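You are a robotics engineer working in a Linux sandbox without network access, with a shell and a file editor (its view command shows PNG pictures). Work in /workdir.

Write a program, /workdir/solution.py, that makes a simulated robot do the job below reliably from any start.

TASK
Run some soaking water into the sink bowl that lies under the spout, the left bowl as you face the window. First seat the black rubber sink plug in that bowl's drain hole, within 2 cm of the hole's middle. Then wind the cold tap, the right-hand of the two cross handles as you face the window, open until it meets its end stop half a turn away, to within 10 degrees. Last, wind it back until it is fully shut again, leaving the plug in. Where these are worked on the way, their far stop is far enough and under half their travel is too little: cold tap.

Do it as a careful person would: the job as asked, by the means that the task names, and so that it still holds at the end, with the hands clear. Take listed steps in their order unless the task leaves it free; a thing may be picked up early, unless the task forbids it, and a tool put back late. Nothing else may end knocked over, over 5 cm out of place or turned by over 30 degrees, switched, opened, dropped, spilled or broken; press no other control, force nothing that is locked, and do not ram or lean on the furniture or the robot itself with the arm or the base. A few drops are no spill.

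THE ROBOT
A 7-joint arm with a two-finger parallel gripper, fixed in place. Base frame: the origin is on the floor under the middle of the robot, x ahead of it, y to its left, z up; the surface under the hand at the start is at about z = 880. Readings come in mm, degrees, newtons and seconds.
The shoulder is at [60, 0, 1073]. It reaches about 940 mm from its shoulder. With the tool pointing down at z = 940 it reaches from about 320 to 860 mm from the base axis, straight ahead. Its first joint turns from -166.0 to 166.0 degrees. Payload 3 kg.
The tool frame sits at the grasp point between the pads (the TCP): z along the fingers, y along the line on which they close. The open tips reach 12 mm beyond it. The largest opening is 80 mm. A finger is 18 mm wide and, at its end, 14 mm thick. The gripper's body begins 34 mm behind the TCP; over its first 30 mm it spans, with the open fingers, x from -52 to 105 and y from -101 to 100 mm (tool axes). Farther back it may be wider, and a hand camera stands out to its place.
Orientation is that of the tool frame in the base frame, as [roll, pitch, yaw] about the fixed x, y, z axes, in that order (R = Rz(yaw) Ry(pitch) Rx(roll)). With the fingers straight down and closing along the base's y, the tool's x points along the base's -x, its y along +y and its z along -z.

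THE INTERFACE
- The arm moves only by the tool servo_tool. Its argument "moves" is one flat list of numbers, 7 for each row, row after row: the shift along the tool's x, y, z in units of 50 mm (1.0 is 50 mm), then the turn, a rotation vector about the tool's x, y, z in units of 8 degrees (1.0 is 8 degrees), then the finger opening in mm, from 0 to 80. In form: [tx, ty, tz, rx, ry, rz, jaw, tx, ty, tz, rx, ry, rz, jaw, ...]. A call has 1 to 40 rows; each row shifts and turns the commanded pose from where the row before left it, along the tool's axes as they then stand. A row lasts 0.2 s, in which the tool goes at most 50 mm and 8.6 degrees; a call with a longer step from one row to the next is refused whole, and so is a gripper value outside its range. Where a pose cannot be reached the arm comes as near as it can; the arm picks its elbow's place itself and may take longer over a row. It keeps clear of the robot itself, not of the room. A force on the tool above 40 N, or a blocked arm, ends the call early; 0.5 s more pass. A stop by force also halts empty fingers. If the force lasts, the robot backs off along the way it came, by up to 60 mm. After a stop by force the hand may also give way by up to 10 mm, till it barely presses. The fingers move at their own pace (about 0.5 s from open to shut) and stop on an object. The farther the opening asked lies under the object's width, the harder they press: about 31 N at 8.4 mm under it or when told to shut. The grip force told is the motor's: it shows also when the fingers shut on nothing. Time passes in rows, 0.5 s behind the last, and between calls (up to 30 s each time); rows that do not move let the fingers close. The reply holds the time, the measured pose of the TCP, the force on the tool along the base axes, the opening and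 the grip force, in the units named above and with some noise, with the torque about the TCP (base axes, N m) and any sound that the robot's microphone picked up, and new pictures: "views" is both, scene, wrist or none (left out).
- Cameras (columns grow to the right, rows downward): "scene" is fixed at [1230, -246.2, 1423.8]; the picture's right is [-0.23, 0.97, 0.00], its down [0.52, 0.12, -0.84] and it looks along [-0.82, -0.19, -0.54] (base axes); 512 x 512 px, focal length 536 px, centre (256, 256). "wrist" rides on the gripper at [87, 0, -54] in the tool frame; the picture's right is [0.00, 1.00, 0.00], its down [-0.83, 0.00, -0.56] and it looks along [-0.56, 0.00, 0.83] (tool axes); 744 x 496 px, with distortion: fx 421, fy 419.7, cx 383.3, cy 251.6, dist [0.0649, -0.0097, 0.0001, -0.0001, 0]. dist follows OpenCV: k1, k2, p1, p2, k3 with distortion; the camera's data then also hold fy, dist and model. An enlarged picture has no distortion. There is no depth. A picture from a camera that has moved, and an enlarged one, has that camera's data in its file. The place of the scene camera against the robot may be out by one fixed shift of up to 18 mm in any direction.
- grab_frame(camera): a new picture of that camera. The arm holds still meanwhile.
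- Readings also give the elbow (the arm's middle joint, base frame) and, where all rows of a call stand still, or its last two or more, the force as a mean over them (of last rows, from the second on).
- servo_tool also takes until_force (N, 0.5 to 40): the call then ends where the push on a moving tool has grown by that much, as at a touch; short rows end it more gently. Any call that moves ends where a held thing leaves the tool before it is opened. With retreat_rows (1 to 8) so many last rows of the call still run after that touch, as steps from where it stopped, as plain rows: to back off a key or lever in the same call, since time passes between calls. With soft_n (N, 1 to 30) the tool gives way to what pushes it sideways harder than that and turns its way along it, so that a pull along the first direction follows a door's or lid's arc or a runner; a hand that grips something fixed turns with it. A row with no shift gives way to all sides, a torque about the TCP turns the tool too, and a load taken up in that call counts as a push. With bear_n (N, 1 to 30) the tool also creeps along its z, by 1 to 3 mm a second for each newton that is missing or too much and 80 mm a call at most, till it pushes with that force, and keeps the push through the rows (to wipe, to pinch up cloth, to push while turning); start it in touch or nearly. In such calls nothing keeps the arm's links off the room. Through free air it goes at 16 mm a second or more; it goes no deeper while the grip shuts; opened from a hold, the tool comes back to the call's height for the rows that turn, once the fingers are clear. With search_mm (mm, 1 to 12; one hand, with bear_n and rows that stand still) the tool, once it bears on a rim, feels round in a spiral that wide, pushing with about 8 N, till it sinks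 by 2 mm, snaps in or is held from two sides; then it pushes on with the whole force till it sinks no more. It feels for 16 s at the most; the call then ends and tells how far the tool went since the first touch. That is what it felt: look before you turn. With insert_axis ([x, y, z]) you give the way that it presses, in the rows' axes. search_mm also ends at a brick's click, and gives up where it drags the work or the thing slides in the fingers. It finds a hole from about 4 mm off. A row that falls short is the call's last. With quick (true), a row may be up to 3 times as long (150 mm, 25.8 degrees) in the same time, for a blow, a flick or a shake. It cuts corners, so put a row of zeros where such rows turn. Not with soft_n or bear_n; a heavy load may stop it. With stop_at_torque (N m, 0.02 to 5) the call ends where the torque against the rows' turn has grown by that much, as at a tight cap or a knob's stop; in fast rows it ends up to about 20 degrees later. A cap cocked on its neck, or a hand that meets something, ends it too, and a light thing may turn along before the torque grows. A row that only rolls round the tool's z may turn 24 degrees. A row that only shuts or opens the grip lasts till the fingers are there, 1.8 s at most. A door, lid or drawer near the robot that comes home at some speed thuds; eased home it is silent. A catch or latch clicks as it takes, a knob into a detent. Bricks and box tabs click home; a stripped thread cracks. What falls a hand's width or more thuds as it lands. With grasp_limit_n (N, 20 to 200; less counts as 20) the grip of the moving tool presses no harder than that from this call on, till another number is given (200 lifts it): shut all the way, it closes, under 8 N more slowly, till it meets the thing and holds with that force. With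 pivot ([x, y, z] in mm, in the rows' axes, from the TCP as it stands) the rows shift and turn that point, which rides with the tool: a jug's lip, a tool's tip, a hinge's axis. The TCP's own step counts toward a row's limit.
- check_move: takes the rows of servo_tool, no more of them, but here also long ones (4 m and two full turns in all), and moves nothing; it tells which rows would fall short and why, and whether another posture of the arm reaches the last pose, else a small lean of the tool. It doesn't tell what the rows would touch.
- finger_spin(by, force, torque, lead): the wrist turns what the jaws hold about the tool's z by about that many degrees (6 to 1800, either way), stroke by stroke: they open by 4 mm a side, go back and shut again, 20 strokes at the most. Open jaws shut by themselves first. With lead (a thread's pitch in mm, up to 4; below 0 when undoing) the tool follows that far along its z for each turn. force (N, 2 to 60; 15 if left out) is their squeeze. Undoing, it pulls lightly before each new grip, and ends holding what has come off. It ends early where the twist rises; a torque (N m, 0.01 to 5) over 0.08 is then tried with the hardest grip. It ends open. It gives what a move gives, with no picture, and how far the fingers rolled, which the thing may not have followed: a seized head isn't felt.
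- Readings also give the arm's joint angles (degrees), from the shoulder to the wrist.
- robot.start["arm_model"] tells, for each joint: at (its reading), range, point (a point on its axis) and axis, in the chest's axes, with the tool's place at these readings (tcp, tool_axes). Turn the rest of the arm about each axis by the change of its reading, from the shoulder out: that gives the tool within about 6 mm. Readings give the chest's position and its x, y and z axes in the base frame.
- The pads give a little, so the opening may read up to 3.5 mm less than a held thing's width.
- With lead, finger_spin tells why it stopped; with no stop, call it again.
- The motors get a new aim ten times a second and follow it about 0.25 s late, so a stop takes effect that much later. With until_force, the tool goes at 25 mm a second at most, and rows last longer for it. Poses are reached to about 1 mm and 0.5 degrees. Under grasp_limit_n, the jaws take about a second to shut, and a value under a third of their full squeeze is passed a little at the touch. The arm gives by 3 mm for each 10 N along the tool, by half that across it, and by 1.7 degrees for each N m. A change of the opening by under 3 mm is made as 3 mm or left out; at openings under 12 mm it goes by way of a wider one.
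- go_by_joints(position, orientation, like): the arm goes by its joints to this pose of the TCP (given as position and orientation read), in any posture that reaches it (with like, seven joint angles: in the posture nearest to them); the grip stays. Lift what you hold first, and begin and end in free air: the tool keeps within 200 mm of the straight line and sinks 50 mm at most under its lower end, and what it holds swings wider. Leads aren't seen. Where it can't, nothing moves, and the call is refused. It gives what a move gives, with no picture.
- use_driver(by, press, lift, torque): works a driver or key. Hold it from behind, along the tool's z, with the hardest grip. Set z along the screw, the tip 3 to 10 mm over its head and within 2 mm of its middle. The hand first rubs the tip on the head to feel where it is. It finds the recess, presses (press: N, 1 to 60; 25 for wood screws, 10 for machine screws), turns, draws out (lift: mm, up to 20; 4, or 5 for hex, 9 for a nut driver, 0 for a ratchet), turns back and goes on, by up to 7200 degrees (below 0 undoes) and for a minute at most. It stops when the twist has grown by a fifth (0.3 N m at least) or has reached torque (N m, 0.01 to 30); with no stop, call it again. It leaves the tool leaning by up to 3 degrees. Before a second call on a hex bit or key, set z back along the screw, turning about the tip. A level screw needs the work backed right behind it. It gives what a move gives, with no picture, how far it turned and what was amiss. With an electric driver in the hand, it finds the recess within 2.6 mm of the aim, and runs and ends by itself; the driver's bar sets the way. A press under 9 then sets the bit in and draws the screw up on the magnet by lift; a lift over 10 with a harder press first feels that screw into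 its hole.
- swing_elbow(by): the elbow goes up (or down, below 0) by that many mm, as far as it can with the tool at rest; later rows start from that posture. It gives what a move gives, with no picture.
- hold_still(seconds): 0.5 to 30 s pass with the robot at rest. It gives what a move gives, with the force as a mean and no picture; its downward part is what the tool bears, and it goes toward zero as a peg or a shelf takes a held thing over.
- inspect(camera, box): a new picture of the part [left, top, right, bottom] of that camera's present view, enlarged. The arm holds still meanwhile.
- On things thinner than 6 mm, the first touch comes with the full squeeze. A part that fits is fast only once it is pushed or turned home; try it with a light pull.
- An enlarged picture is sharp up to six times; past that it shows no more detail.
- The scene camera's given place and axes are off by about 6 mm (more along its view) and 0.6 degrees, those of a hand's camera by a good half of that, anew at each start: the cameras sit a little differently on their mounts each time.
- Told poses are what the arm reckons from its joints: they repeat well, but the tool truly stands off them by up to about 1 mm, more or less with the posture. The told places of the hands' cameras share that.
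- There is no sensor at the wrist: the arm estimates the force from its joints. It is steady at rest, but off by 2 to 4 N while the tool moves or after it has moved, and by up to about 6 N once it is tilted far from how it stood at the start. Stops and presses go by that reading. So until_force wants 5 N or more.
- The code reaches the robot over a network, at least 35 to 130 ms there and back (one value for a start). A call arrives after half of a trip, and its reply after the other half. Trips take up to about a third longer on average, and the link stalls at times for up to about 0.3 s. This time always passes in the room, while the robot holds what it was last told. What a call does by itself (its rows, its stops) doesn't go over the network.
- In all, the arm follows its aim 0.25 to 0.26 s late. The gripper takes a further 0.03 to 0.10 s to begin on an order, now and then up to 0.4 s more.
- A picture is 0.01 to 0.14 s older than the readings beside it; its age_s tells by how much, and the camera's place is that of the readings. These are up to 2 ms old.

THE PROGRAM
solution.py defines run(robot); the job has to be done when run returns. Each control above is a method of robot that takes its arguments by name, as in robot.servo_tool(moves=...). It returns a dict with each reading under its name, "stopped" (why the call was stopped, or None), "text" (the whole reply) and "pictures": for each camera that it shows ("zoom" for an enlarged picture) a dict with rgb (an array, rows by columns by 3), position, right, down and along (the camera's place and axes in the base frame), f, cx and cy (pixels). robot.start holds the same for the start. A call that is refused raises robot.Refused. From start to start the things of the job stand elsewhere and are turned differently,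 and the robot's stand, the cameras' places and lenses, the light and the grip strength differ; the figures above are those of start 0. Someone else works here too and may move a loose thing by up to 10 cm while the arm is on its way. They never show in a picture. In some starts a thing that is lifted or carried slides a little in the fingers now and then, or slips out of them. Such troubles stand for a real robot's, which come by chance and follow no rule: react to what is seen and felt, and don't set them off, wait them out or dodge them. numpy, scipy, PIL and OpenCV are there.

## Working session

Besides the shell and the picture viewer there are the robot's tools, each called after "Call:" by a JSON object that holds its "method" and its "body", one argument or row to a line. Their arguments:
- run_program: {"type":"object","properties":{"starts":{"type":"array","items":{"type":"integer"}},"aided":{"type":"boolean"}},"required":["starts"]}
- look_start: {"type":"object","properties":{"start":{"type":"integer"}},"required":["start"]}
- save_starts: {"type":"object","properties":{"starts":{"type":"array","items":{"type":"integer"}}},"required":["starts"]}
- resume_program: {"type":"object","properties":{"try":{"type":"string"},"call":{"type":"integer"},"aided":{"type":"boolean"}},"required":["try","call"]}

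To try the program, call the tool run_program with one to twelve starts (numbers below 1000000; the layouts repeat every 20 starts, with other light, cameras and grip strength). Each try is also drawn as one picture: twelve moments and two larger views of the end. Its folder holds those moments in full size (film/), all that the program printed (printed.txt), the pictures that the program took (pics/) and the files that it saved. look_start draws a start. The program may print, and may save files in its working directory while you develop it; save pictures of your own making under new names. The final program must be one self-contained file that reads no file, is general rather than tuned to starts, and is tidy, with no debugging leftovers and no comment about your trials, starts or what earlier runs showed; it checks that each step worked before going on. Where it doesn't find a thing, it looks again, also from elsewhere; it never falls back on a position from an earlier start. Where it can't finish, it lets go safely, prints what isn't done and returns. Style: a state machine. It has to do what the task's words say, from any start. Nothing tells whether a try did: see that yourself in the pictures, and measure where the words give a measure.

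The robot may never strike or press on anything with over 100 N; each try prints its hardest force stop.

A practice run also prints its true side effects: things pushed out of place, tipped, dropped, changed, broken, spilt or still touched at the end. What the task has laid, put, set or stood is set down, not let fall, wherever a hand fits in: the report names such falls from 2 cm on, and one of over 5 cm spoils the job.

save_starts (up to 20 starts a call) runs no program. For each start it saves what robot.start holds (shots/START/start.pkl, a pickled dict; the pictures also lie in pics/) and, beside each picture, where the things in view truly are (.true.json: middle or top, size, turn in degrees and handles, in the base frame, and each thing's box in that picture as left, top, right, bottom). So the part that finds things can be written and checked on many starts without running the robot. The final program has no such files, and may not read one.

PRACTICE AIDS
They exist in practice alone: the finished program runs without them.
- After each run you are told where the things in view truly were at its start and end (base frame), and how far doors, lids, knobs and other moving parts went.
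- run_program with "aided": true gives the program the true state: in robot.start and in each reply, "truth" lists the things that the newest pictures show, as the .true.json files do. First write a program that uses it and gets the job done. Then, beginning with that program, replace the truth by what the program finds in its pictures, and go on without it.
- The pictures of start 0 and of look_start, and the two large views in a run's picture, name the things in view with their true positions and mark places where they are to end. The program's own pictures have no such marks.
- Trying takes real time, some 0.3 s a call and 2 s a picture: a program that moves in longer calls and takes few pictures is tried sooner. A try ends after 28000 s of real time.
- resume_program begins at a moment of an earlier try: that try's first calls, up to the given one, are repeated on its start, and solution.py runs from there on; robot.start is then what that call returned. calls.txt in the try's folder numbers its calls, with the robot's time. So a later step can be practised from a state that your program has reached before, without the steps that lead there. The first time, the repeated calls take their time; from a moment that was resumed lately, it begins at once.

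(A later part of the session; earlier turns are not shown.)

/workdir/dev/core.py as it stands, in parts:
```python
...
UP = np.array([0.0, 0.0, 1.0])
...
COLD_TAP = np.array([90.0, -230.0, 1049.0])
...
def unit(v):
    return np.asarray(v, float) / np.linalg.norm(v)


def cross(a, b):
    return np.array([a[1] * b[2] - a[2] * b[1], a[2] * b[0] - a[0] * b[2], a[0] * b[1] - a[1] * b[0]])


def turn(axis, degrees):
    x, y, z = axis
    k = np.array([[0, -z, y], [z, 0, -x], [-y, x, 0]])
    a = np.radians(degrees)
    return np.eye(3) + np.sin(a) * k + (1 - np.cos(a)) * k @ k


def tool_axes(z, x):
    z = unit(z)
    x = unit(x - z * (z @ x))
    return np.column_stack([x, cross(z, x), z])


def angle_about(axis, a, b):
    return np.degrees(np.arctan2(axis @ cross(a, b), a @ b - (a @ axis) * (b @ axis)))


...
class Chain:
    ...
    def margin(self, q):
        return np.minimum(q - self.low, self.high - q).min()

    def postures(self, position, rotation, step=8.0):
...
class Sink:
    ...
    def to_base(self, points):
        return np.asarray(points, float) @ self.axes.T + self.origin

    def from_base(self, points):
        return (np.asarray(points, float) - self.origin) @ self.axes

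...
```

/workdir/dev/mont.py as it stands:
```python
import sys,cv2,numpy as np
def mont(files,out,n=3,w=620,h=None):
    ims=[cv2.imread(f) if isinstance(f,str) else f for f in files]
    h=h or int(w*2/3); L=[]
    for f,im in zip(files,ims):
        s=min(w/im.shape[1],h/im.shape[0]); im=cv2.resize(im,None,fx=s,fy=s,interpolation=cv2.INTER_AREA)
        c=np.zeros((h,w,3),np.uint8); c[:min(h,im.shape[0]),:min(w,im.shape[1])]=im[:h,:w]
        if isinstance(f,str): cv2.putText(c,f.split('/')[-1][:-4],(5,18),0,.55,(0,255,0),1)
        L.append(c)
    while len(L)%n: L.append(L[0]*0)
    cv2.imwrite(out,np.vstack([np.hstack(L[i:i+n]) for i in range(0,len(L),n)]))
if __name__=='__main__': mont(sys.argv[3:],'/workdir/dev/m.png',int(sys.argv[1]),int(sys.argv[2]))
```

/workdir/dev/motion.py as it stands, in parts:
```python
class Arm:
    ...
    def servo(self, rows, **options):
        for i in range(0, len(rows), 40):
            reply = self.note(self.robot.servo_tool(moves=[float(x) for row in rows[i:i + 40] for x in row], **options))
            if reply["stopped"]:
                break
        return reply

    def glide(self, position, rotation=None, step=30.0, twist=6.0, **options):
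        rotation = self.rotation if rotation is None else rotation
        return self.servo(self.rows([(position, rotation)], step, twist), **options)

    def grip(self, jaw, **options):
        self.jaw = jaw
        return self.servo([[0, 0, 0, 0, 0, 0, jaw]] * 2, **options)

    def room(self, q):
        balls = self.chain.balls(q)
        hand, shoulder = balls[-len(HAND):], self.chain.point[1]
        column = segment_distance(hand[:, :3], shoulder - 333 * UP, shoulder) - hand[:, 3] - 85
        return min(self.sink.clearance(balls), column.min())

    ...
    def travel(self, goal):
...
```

Call:
{"method": "run_program", "body": {
  "starts": [18],
  "aided": true
}}

```text
start 18: the program ran to its end; ended at 71 s after 42 calls; force stops 0; side effects: none; picture: runs/003_start18/film.png
truly, at the start (base frame, mm): sink plug middle [424.0, -136.0, 895.0], turned -146.0 degrees; left bowl plug hole top [726.0, 162.0, 738.0], turned -90.0 degrees; cold tap middle [826.0, -68.0, 1049.0], turned to 0.0 degrees (shut 0.0, open 180.0); swivel spout middle [828.0, 97.0, 1215.0], turned to 0.0 degrees (shut 0.0, open 104.0)
truly, at the end (base frame, mm): 
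truly, parts that move: cold tap turns from 0 (shut) to 180 (open) degrees: 0 at the start, 0 to 180 on the way, 30.2 at the end; swivel spout turns from 0 (shut) to 104 (open) degrees: 0 at the start, 0 to 0 on the way, 0 at the end; hot tap turns from 0 (shut) to 180 (open) degrees: 0 at the start, 0 to 0 on the way, 0 at the end
1.3, -5.4] T [0.07, 0.05, -0.15] w 35.4 24.7 None []
None
turn 47.3 uvz [  89.7 -230.  1049.3] q [-34.5  28.5  30.6 104.6 160.1  37.4  53.6] F [1.6, 0.6, -5.1] T [-0.08, 0.01, -0.18] w 35.1 25.0 None []
58.8
turn 49.1 uvz [  89.7 -230.  1049.3] q [-28.1  27.   23.4 105.3 160.9  39.3  26.4] F [-1.7, 2.8, -4.3] T [-0.01, -0.31, -0.42] w 35.1 24.3 None []
88.8
turn 51.0 uvz [  89.7 -230.  1049.3] q [-22.3  26.   16.8 105.4 160.   40.1   0.1] F [-1.5, 3.3, -5.2] T [0.02, -0.39, -0.15] w 35.1 24.0 None []
118.9
turn 53.6 uvz [  89.9 -230.  1049.3] q [-16.7  25.3  10.6 105.5 159.8  40.6 -27. ] F [1.7, 0.4, -4.8] T [-0.09, -0.08, -0.17] w 35.1 23.8 None []
148.9
turn 55.6 uvz [  89.7 -230.  1049.3] q [-11.1  24.9   4.6 105.6 160.1  40.6 -54.8] F [-1.4, 0.9, -6.8] T [-0.05, -0.02, 0.16] w 35.1 24.8 None []
179.0
turn 56.6 uvz [  89.6 -230.  1049.2] q [-10.8  24.9   4.2 105.7 160.4  40.8 -55.9] F [1.5, -1.2, -4.7] T [0.11, -0.47, 0.01] w 35.4 24.7 stopped in row 2: the torque grew by the amount asked; the commanded pose is now the measured one []
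180.0
back 58.4 uvz [  89.7 -230.  1049.2] q [-15.5  25.2   9.5 105.6 160.9  40.5 -28.7] F [1.4, 0.7, -4.8] T [-0.08, -0.6, -0.3] w 35.1 24.3 None []
150.3
back 60.2 uvz [  89.7 -230.  1049.3] q [-20.7  25.7  15.1 105.3 159.5  39.7   0.1] F [1.8, 0.5, -5.8] T [-0.01, -0.73, -0.03] w 35.1 23.6 None []
120.2
back 62.0 uvz [  89.7 -230.  1049.3] q [-26.1  26.6  20.9 105.3 159.3  39.7  27.6] F [2.3, -1.4, -5.6] T [-0.03, -0.77, 0.31] w 35.1 23.7 None []
90.1
back 63.9 uvz [  89.7 -230.  1049.3] q [-31.7  27.8  27.2 105.1 158.9  39.2  54.8] F [1.9, -1.3, -6.2] T [-0.04, -1.02, 0.22] w 35.1 24.5 None []
60.1
back 65.7 uvz [  90.3 -230.  1049.3] q [-39.2  30.2  35.8 104.5 159.1  37.6  80.1] F [3.6, -1.3, -5.6] T [-0.04, -1.05, -0.09] w 35.4 25.0 None []
30.2
back 67.5 uvz [  90.3 -230.  1049.3] q [-45.6  33.1  43.4 104.  160.   36.  104.7] F [4.6, -0.9, -6.0] T [-0.02, -0.97, -0.28] w 35.1 24.7 None []
None
back 68.5 uvz [  90.2 -230.  1049.3] q [-46.7  33.7  44.8 103.7 160.3  35.  103.8] F [2.2, -1.3, -4.3] T [-0.29, -0.36, -0.3] w 35.1 24.8 stopped in row 2: the torque grew by the amount asked; the commanded pose is now the measured one []
None
open 69.7 uvz [  90.2 -229.9 1049.2] q [-46.9  33.8  44.9 103.9 160.2  35.5 104.1] F [2.4, -0.1, -6.3] T [0.0, -0.55, 0.01] w 60.3 0.0 None []
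away 71.1 uvz [   9.5 -237.6 1049.8] q [-56.5  20.   48.9 122.6 159.5  43.7 111.1] F [1.7, -0.4, -5.4] T [-0.01, -0.54, 0.04] w 60.3 0.0 None []
```

```bash
cd /workdir; head -40 runs/003_start18/printed.txt | cut -c1-330; python3 dev/mont.py 4 490 $(ls runs/003_start18/pics/*.png | grep -v 000_ | head -20)
```

```text
  gbj 1.9 dq [ 0.7 -0.  -0.7  0.  -0.3  0.   0.2] dp [ 0.1  0.3 -0. ] None
hover 1.9 uvz [-301.9 -297.7  978. ] q [-21.2 -19.8   0.8 154.8   0.4  45.  -20.8] F [0.8, -1.2, -0.9] T [0.16, 0.1, -0.17] w 80.1 0.1 None []
down 5.2 uvz [-302.4 -298.5  907.8] q [-21.   -9.6   0.5 157.9   0.1  31.8 -20.7] F [1.8, -1.7, -0.4] T [0.24, 0.1, -0.04] w 49.9 0.2 None []
grip 6.4 uvz [-302.4 -298.4  907.9] q [-21.   -9.6   0.5 157.9   0.2  31.8 -20.7] F [1.2, -0.5, 0.2] T [0.06, -0.02, -0.07] w 11.4 44.0 None []
lift 7.8 uvz [-302.3 -297.7  968.1] q [-20.8 -18.6   0.3 155.4   0.1  43.2 -20.6] F [0.1, -2.2, -0.9] T [0.22, -0.04, -0.08] w 11.4 44.0 None []
  gbj 10.0 dq [-4.3 -0.1  4.3  0.   0.1 -0.1 -0.3] dp [0.  0.2 0.2] None
  gbj 12.2 dq [-0.7 -0.   0.9 -0.1 -0.6  0.1  0.3] dp [-0.2  0.3 -0.4] None
above 12.2 uvz [-70.2  40.3 944.6] q [ 23.1  21.9  -4.6 108.1   2.1  50.1  99.3] F [1.0, -0.8, -1.1] T [0.07, 0.02, 0.05] w 11.4 44.4 None []
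in 13.6 uvz [-39.2  20.  850.1] q [ 20.2  34.4  -4.4 103.7   4.1  41.9  95.4] F [-0.3, -1.5, -0.4] T [0.24, -0.02, -0.1] w 11.4 44.6 None []
over 14.7 uvz [ -0.4  -0.1 834.4] q [17.9 41.1 -4.9 94.4  4.4 44.9 93.4] F [0.3, -0.4, 0.5] T [0.17, 0.13, -0.05] w 11.4 43.7 None []
near 15.7 uvz [ -0.3  -0.3 786. ] q [17.4 46.4 -4.3 93.3  5.  40.4 92.4] F [-0.1, 0.5, -0.1] T [-0.07, -0.02, -0.04] w 11.4 43.2 None []
touch 18.1 uvz [  0.   -0.2 766.8] q [17.4 48.7 -4.3 92.4  5.3 39.1 92.2] F [0.6, -0.4, -1.0] T [0.15, 0.14, -0.12] w 11.2 44.3 stopped in row 9: the force on the tool changed by as much as was asked; the commanded pose now lies on the row's line, as far along as the tool got []
press 20.8 uvz [  0.8   0.  766.2] q [17.7 48.9 -4.6 92.2  5.3 38.7 92.8] F [-9.0, -3.9, 20.6] T [0.13, 0.18, -0.12] w 11.2 44.0 None []
{'name': 'sink plug', 'centre': [727.0, 162.0, 753.0], 'size': [54.0, 54.0, 30.0], 'yaw': 133.0, 'tilt': 0, 'foot_top_z': [738.0, 768.0], 'handles': [[727.0, 162.0, 763.0]]}
open 22.9 uvz [  0.4  -0.2 766.1] q [17.8 48.7 -4.6 92.6  5.3 38.5 92.7] F [-0.4, -0.5, 0.3] T [0.08, -0.03, -0.04] w 45.0 0.0 None []
up 24.2 uvz [ -0.4   0.3 823.4] q [18.3 42.4 -5.2 94.1  4.9 44.1 92.5] F [1.3, -1.7, -1.3] T [0.24, 0.06, -0.08] w 45.0 0.1 None []
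{'name': 'sink plug', 'centre': [727.0, 162.0, 753.0], 'size': [54.0, 54.0, 30.0], 'yaw': 133.0, 'tilt': 0, 'foot_top_z': [738.0, 768.0], 'handles': [[727.0, 162.0, 763.0]]}
out 28.4 uvz [-170.5   39.3 1049.6] q [ 27.   -1.   -4.9 123.1  -0.3  57.7 104.1] F [0.3, -0.9, -0.9] T [0.24, 0.06, 0.06] w 45.0 0.0 None []
tap posture [-52.1  37.4  51.1 103.5 158.7  34.5 101. ] 6 0 -5.913716638096396
pre [-60.8  22.4  53.3 122.3 158.   43.4 110. ] 5.988248390224953
  gbj 32.8 dq [ 1.4  0.1 -1.5 -0.2  0.   0.3 -0.2] dp [ 0.4  0.1 -0.3] None
  gbj 34.8 dq [ 2.  -0.3 -2.2 -0.1 -0.   0.5  0.5] dp [ 0.2 -0.8  0.2] None
  gbj 36.8 dq [ 1.1 -0.5 -1.1  0.1  0.3  0.2  0.6] dp [ 0.1 -0.1 -0.2] None
pre 36.8 uvz [  10.5 -238.5 1048.8] q [-59.7  21.9  52.2 122.4 158.3  43.6 110.6] F [1.4, 0.0, -4.4] T [0.0, -0.41, 0.0] w 45.0 0.0 None []
close 39.5 uvz [  60.1 -232.9 1048.3] q [-53.   30.5  48.9 111.2 157.9  39.  106.3] F [1.0, 0.4, -4.9] T [-0.03, -0.41, -0.02] w 60.1 0.0 None []
at 41.5 uvz [  89.9 -230.1 1049.3] q [-48.8  35.   47.1 103.9 159.   35.5 104.1] F [2.1, -1.0, -5.7] T [0.03, -0.51, 0.15] w 60.1 0.2 None []
grip 43.6 uvz [  89.8 -230.1 1049.3] q [-48.5  34.7  46.8 103.9 159.2  35.4 103.2] F [1.3, -0.8, -5.7] T [-0.5, -0.48, 0.11] w 35.4 24.6 None []
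turn 45.4 uvz [  89.8 -230.  1049.3] q [-41.3  30.9  38.4 104.1 159.6  35.8  79.8] F [2.7, 1.3, -5.4] T [0.07, 0.05, -0.15] w 35.4 24.7 None []
None
turn 47.3 uvz [  89.7 -230.  1049.3] q [-34.5  28.5  30.6 104.6 160.1  37.4  53.6] F [1.6, 0.6, -5.1] T [-0.08, 0.01, -0.18] w 35.1 25.0 None []
58.8
turn 49.1 uvz [  89.7 -230.  1049.3] q [-28.1  27.   23.4 105.3 160.9  39.3  26.4] F [-1.7, 2.8, -4.3] T [-0.01, -0.31, -0.42] w 35.1 24.3 None []
88.8
turn 51.0 uvz [  89.7 -230.  1049.3] q [-22.3  26.   16.8 105.4 160.   40.1   0.1] F [-1.5, 3.3, -5.2] T [0.02, -0.39, -0.15] w 35.1 24.0 None []
118.9
turn 53.6 uvz [  89.9 -230.  1049.3] q [-16.7  25.3  10.6 105.5 159.8  40.6 -27. ] F [1.7, 0.4, -4.8] T [-0.09, -0.08, -0.17] w 35.1 23.8 None []
148.9
turn 55.6 uvz [  89.7 -230.  1049.3] q [-11.1  24.9   4.6 105.6 160.1  40.6 -54.8] F [-1.4, 0.9, -6.8] T [-0.05, -0.02, 0.16] w 35.1 24.8 None []
179.0
turn 56.6 uvz [  89.6 -230.  1049.2] q [-10.8  24.9   4.2 105.7 160.4  40.8 -55.9] F [1.5, -1.2, -4.7] T [0.11, -0.47, 0.01] w 35.4 24.7 stopped in row 2: the torque grew by the amount asked; the commanded pose is now the measured one []
```

View /workdir/dev/m.png

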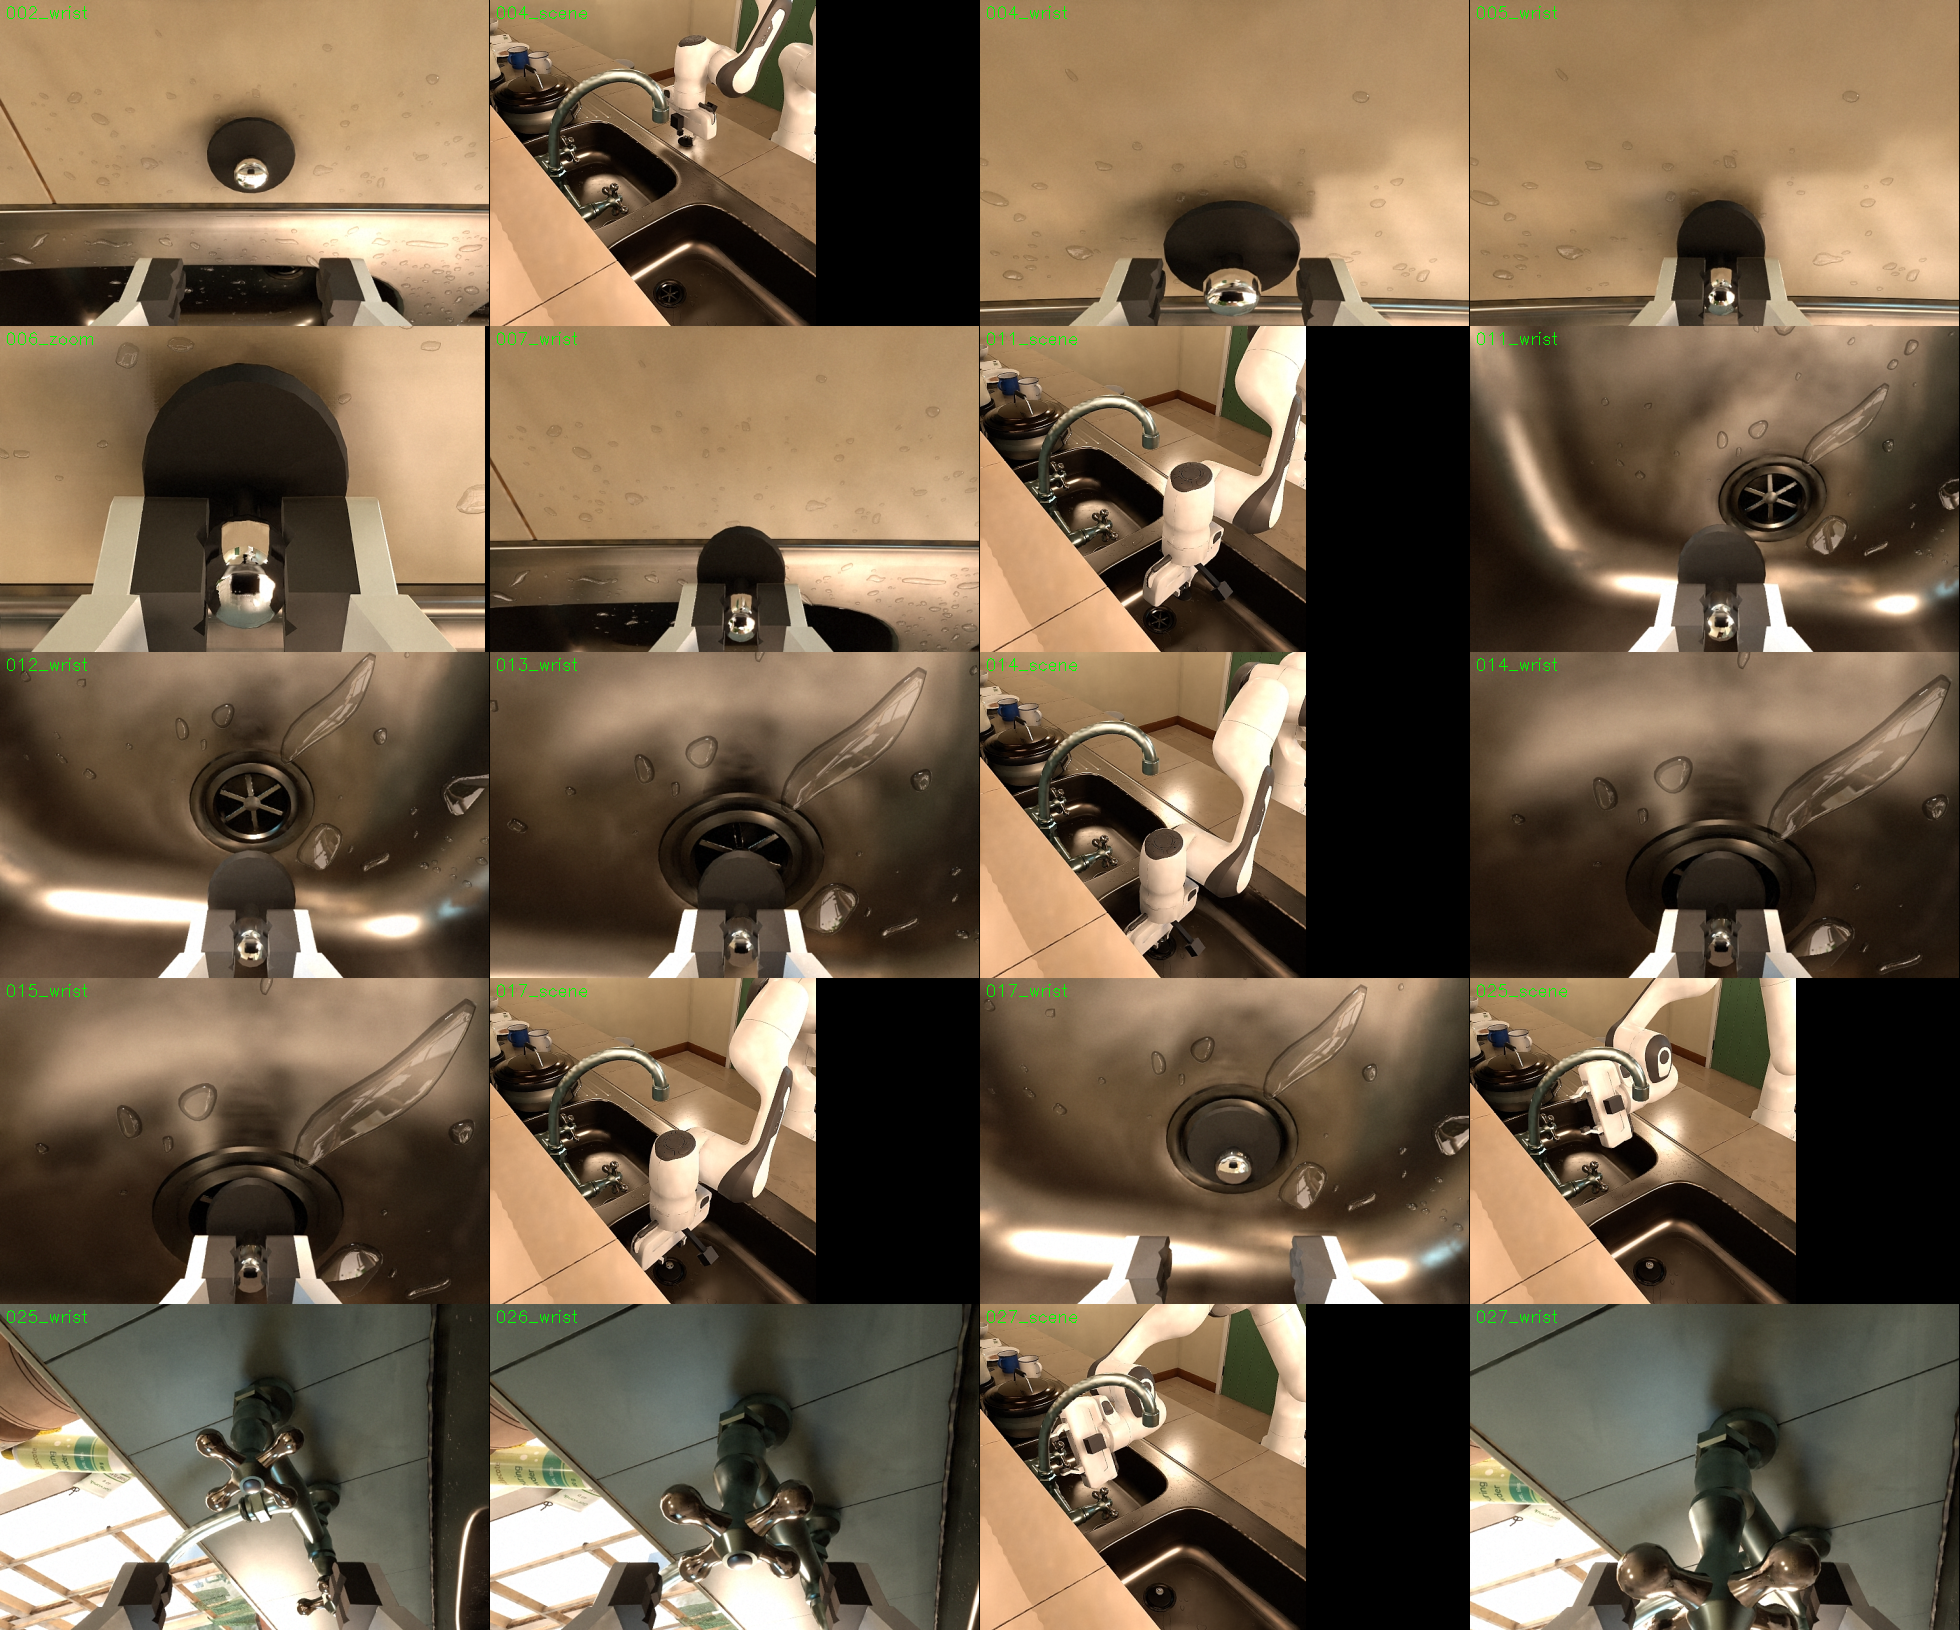

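```bash
cd /workdir; ls runs/003_start18/pics/*.png | tail -14; python3 dev/mont.py 3 600 runs/003_start18/pics/025_wrist.png $(ls runs/003_start18/pics/*.png | tail -8)
```

```text
runs/003_start18/pics/025_wrist.png
runs/003_start18/pics/026_wrist.png
runs/003_start18/pics/027_scene.png
runs/003_start18/pics/027_wrist.png
runs/003_start18/pics/028_wrist.png
runs/003_start18/pics/030_wrist.png
runs/003_start18/pics/033_wrist.png
runs/003_start18/pics/036_wrist.png
runs/003_start18/pics/039_wrist.png
runs/003_start18/pics/042_wrist.png
runs/003_start18/pics/045_wrist.png
runs/003_start18/pics/047_wrist.png
runs/003_start18/pics/048_scene.png
runs/003_start18/pics/048_wrist.png
```

View /workdir/dev/m.png

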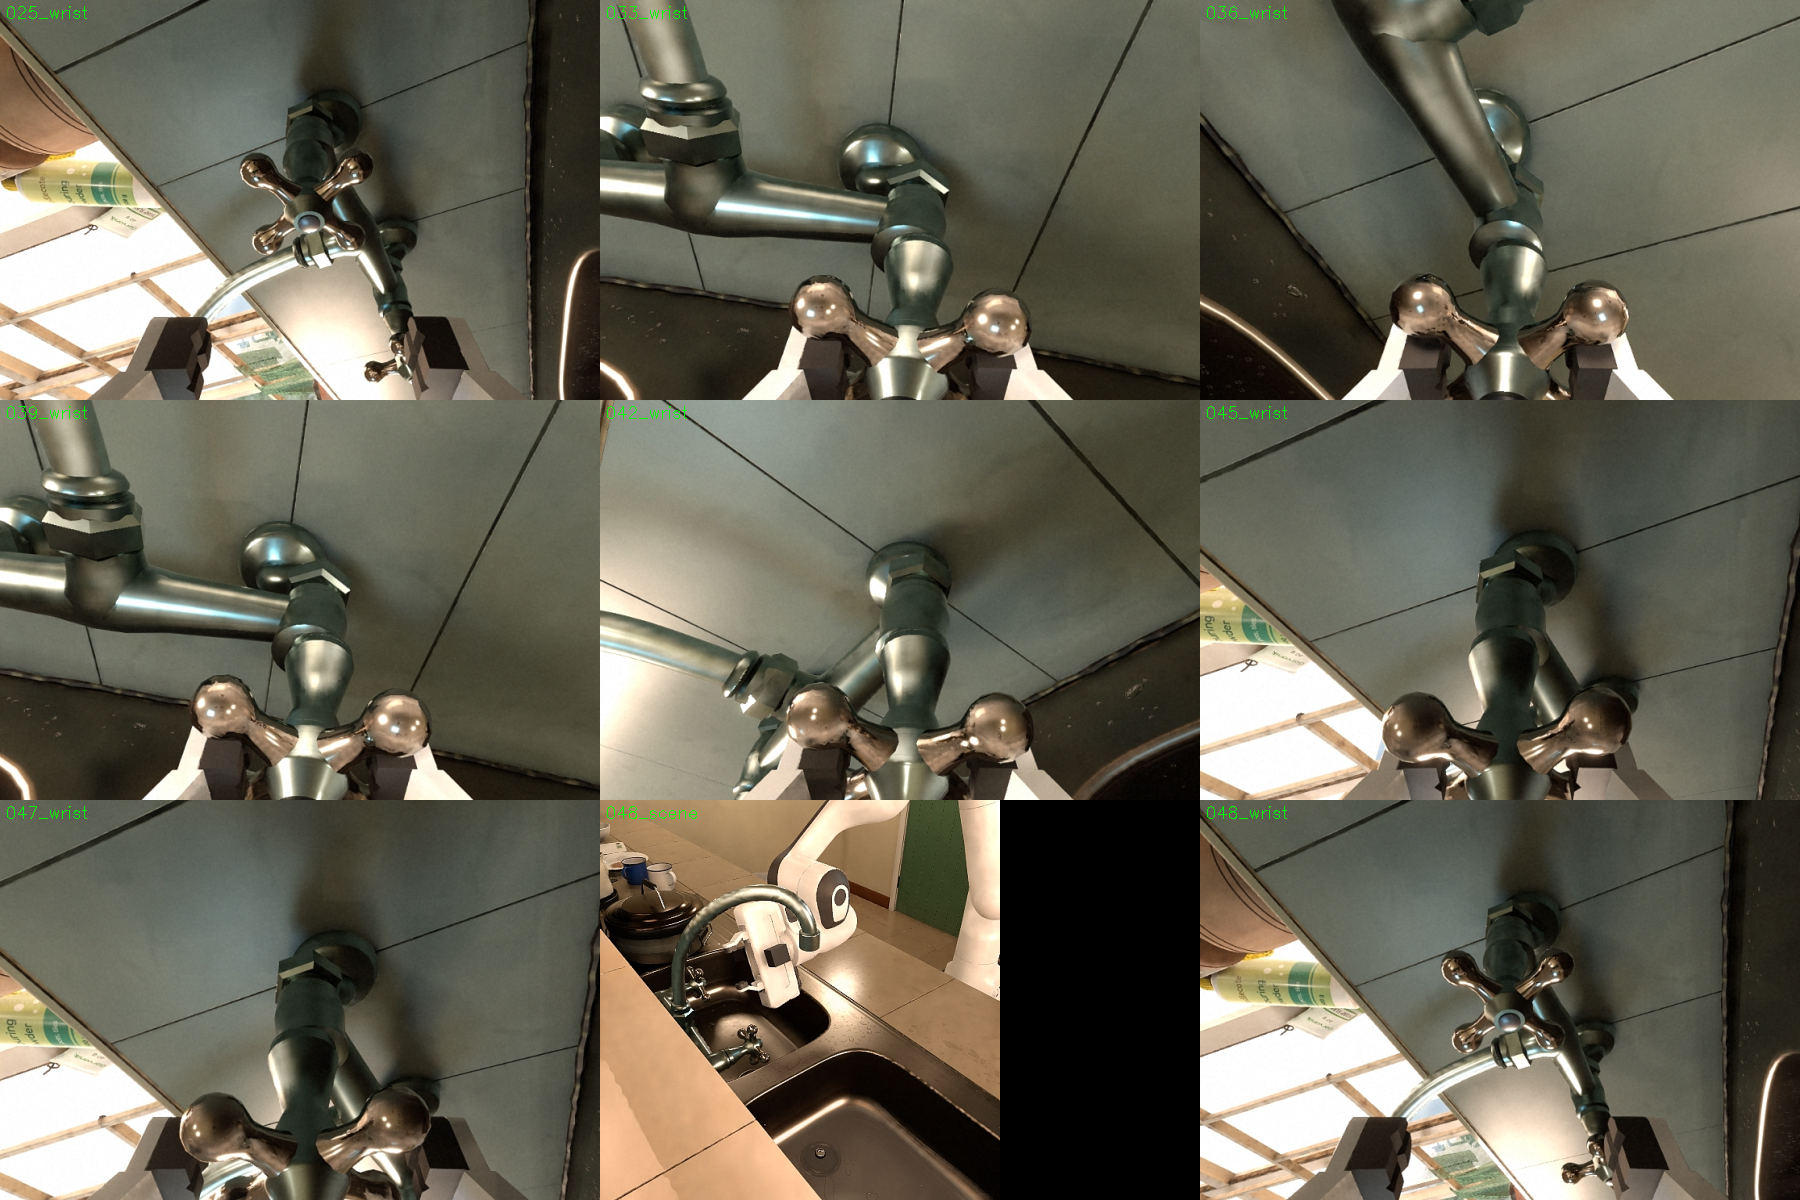

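View /workdir/runs/003_start18/film.png

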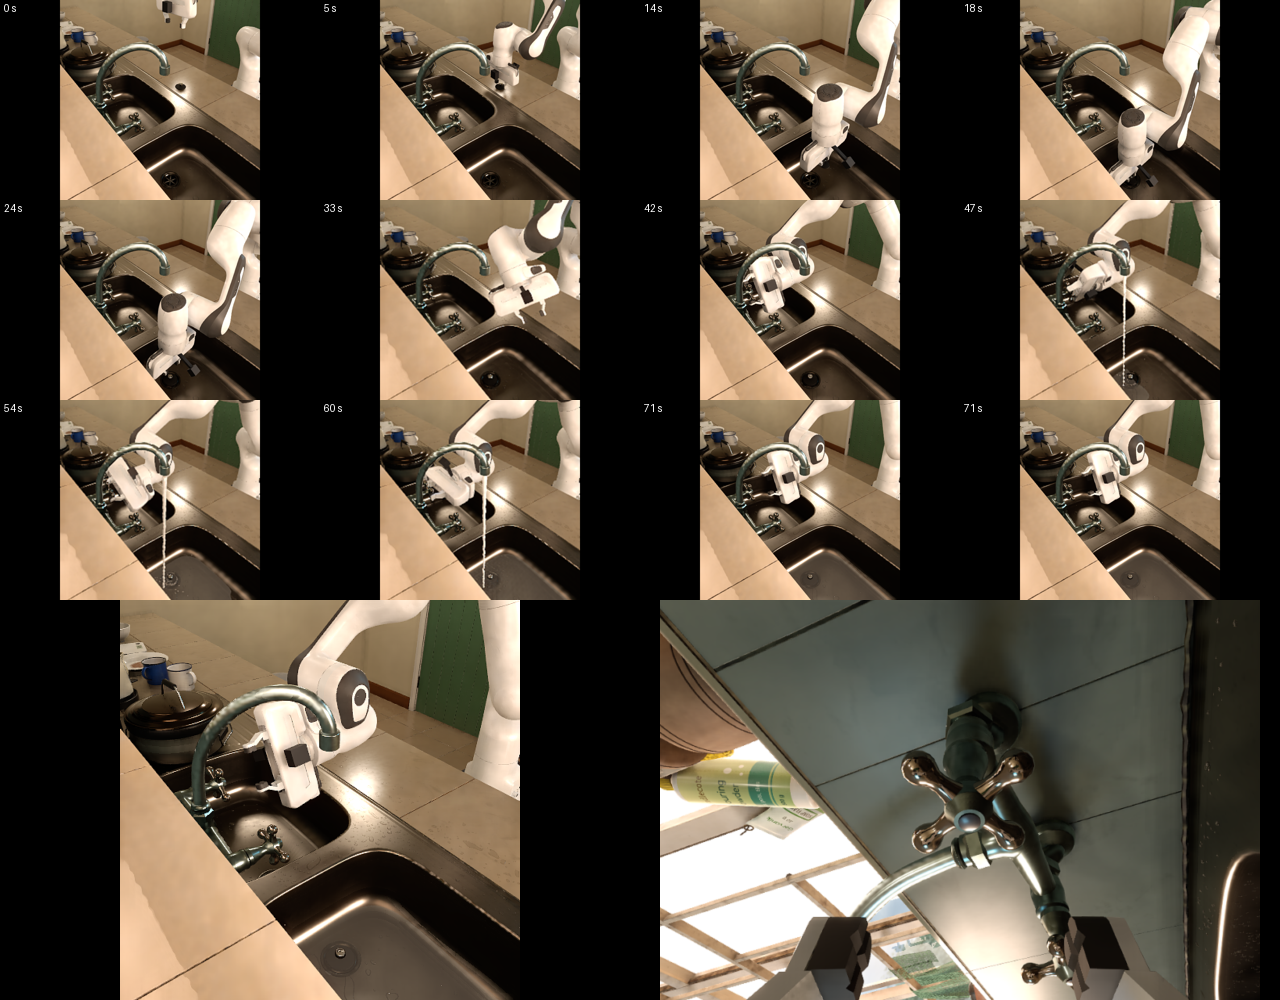

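```bash
cd /workdir/dev; cat > e3.py <<'E'

import pickle
np.set_printoptions(precision=1, suppress=True, linewidth=200)
def truth(r): return {t['name']:t for t in r['truth']}
def run(robot):
    data={}
    try: run2(robot,data)
    finally: pickle.dump(data,open('data.pkl','wb'))
def run2(robot,data):
    a=Arm(robot); t=truth(robot.start); h=t['left bowl plug hole']; s=a.sink=Sink(*h['top'][:2],h['yaw']+90); c=a.chain
    data['t']=dict(t); data['start']=robot.start['pictures']
    def say(n): 
        r=a.reply; print(n,r['clock'],'uvz',s.from_base(a.position),'q',a.q.round(),'F',r['wrist_force'],'T',r['wrist_torque'],'w',r['width'],r['grip_force'],r['stopped'] or '',[l for l in r['text'].split('\n') if l.split(':')[0] not in r] or '')
    def look(n):
        r=robot.grab_frame(camera='wrist'); t.update(truth(r)); data[n]=dict(r['pictures']['wrist'],tcp=a.position,tool=a.rotation,truth=dict(t)); return r
    def best(poses):
        L=[]
        for P,R,pen in poses:
            for q in c.postures(P,R):
                L.append((min(c.margin(q),8)*6+min(a.room(q),30)-0.08*np.abs(q-a.q).sum()-pen,q,R))
        return max(L,key=lambda x:x[0])
    def near(P,R,like):
        return min(c.postures(P,R,2),key=lambda q:np.abs(q-like).sum()-15*min(c.margin(q),6))
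    def survey(n):
        R=tool_axes(-UP-.25*s.u,-s.u); _,q,_=best([(s.to_base([-380,-125,1300]),R,0)]); a.travel(q); look(n)
    survey('survey')
    for attempt in range(3):
        plug=np.array(t['sink plug']['centre']); plug[2]=908
        out=plug-c.point[1]; out[2]=0; print('plug',s.from_base(plug),np.linalg.norm(out)); out=unit(out)
        D=tool_axes(-UP,s.v)
        cand=[(plug,turn(UP,y)@D,0) for y in range(0,360,30)]
        for lean in (5,10,15,20,25,30):
            z=-UP-np.tan(np.radians(lean))*out
            cand+=[(plug,tool_axes(z,out),lean*3),(plug,tool_axes(z,-out),lean*3)]
        _,qg,R=best(cand); up=R.T@UP; print('grasp',qg,up)
        q0=near(plug-R[:,2]*70,R,qg); a.travel(q0); look(f'plug{attempt}_0')
        sg=1 if q0[6]<-45 else -1
        for k in (1,2):
            q=q0.copy(); q[6]+=sg*75*k; a.travel(q); look(f'plug{attempt}_{k}')
        a.travel(near(plug-R[:,2]*25,R,qg)); a.grip(45); look(f'plug{attempt}_3')
        if np.linalg.norm(np.array(t['sink plug']['centre'][:2])-plug[:2])<2: break
        print('MOVED',t['sink plug']); a.glide(a.position+UP*60)
    a.glide(plug,R,step=10); say('down'); look('down')
    a.grip(0,grasp_limit_n=25); say('grip'); look('held0')
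    a.glide(plug+UP*45,R); say('lift'); look('held1')
    level=Rot.align_vectors([-UP],[up])[0].as_matrix()
    D=turn(UP,8)@D@level
    drain=s.to_base([0,0,766]); out=drain-c.point[1]; out[2]=0; out=unit(out)
    L=[]
    for lean in range(0,7):
        R=turn(cross(out,UP),lean)@D
        L+=[(min(c.margin(q),8)+min(q[3]-25,15)*.5-lean*.8-abs(q[4])*.05,q,R,lean) for q in c.postures(drain,R,4) if q[1]>0]
    _,qs,D,lean=max(L,key=lambda x:x[0]); print('seat',qs,lean)
    a.travel(near(s.to_base([-75,50,945]),D,qs)); say('above')
    if a.reply['width']<4: print('LOST'); robot.hold_still(seconds=2); look('lost'); survey('lost2'); print(t['sink plug']); return
    look('drain0')
    a.glide(s.to_base([-40,20,850]),D); say('in')
    a.glide(s.to_base([0,0,845]),D); say('over'); look('drain1')
    if a.reply['width']<4: print('LOST'); print(t['sink plug']); return
    a.glide(s.to_base([0,0,778]),D); say('near'); look('drain2')
    a.glide(s.to_base([0,0,755]),D,step=2,until_force=7); say('touch')
    a.servo([[0,0,0,0,0,0,0]]*10,bear_n=28); say('press')
    a.glide(a.position,D); say('relax')
    a.grip(45); say('open')
    a.glide(s.to_base([0,0,820]),D); say('up'); look('seated')
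    print(t['sink plug'])
    a.glide(s.to_base([-40,20,850]),D);a.glide(s.to_base([-75,50,945]),D); a.glide(s.to_base([-170,50,1050]),D); say('out')
    tap=s.to_base(COLD_TAP)
    L=[]
    for tilt in (0,3,6,9,12):
        for az in (range(0,360,30) if tilt else [0]):
            z=unit(s.u+np.tan(np.radians(tilt))*(np.cos(np.radians(az))*s.v+np.sin(np.radians(az))*UP))
            for k in range(4):
                R=tool_axes(z,turn(s.u,-23+45+90*k)@UP)
                for q in c.postures(tap,R,4):
                    if q[6]-200>c.low[6]+5 and q[6]+15<c.high[6] and a.room(q)>-60:
                        L.append((min(c.margin(q),5)*3-tilt-0.01*np.abs(q-a.q).sum(),q,R,tilt,az))
    _,qg,R,tilt,az=max(L,key=lambda x:x[0]); print('tap posture',qg,tilt,az,a.room(qg))
    q0=near(tap-R[:,2]*100,R,qg); print('pre',q0,c.margin(q0))
    for k in (2,1,0):
        q=q0.copy(); q[6]-=90*k; a.travel(q); look(f'tap{k}')
    a.grip(62)
    a.glide(tap-R[:,2]*30,R,step=15); say('close')
    a.glide(tap,R,step=5,until_force=10); say('at')
    a.grip(0,grasp_limit_n=25); say('grip'); R0=a.rotation
    rolled=lambda:(angle_about(R0[:,2],a.rotation[:,0],R0[:,0])+60)%360-60
    for k in range(4):
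        a.servo([[0,0,0,0,0,-5/8,0]]*11,stop_at_torque=0.8); say('turn %.1f'%rolled())
        if a.reply['stopped']: break
    for k in range(4):
        a.servo([[0,0,0,0,0,5/8,0]]*11,stop_at_torque=0.8); say('back %.1f'%rolled())
        if a.reply['stopped']: break
    a.grip(62); say('open')
    a.glide(a.position-a.rotation[:,2]*100); say('away'); look('tapend')
    survey('end')
E
sed -i "s/                print('  gbj'.*/                if reply['stopped']:\n                    print('GBJ STOP', reply['stopped']); return reply/" motion.py
cat core.py motion.py e3.py > ../solution.py
```

```text
(no output)
```

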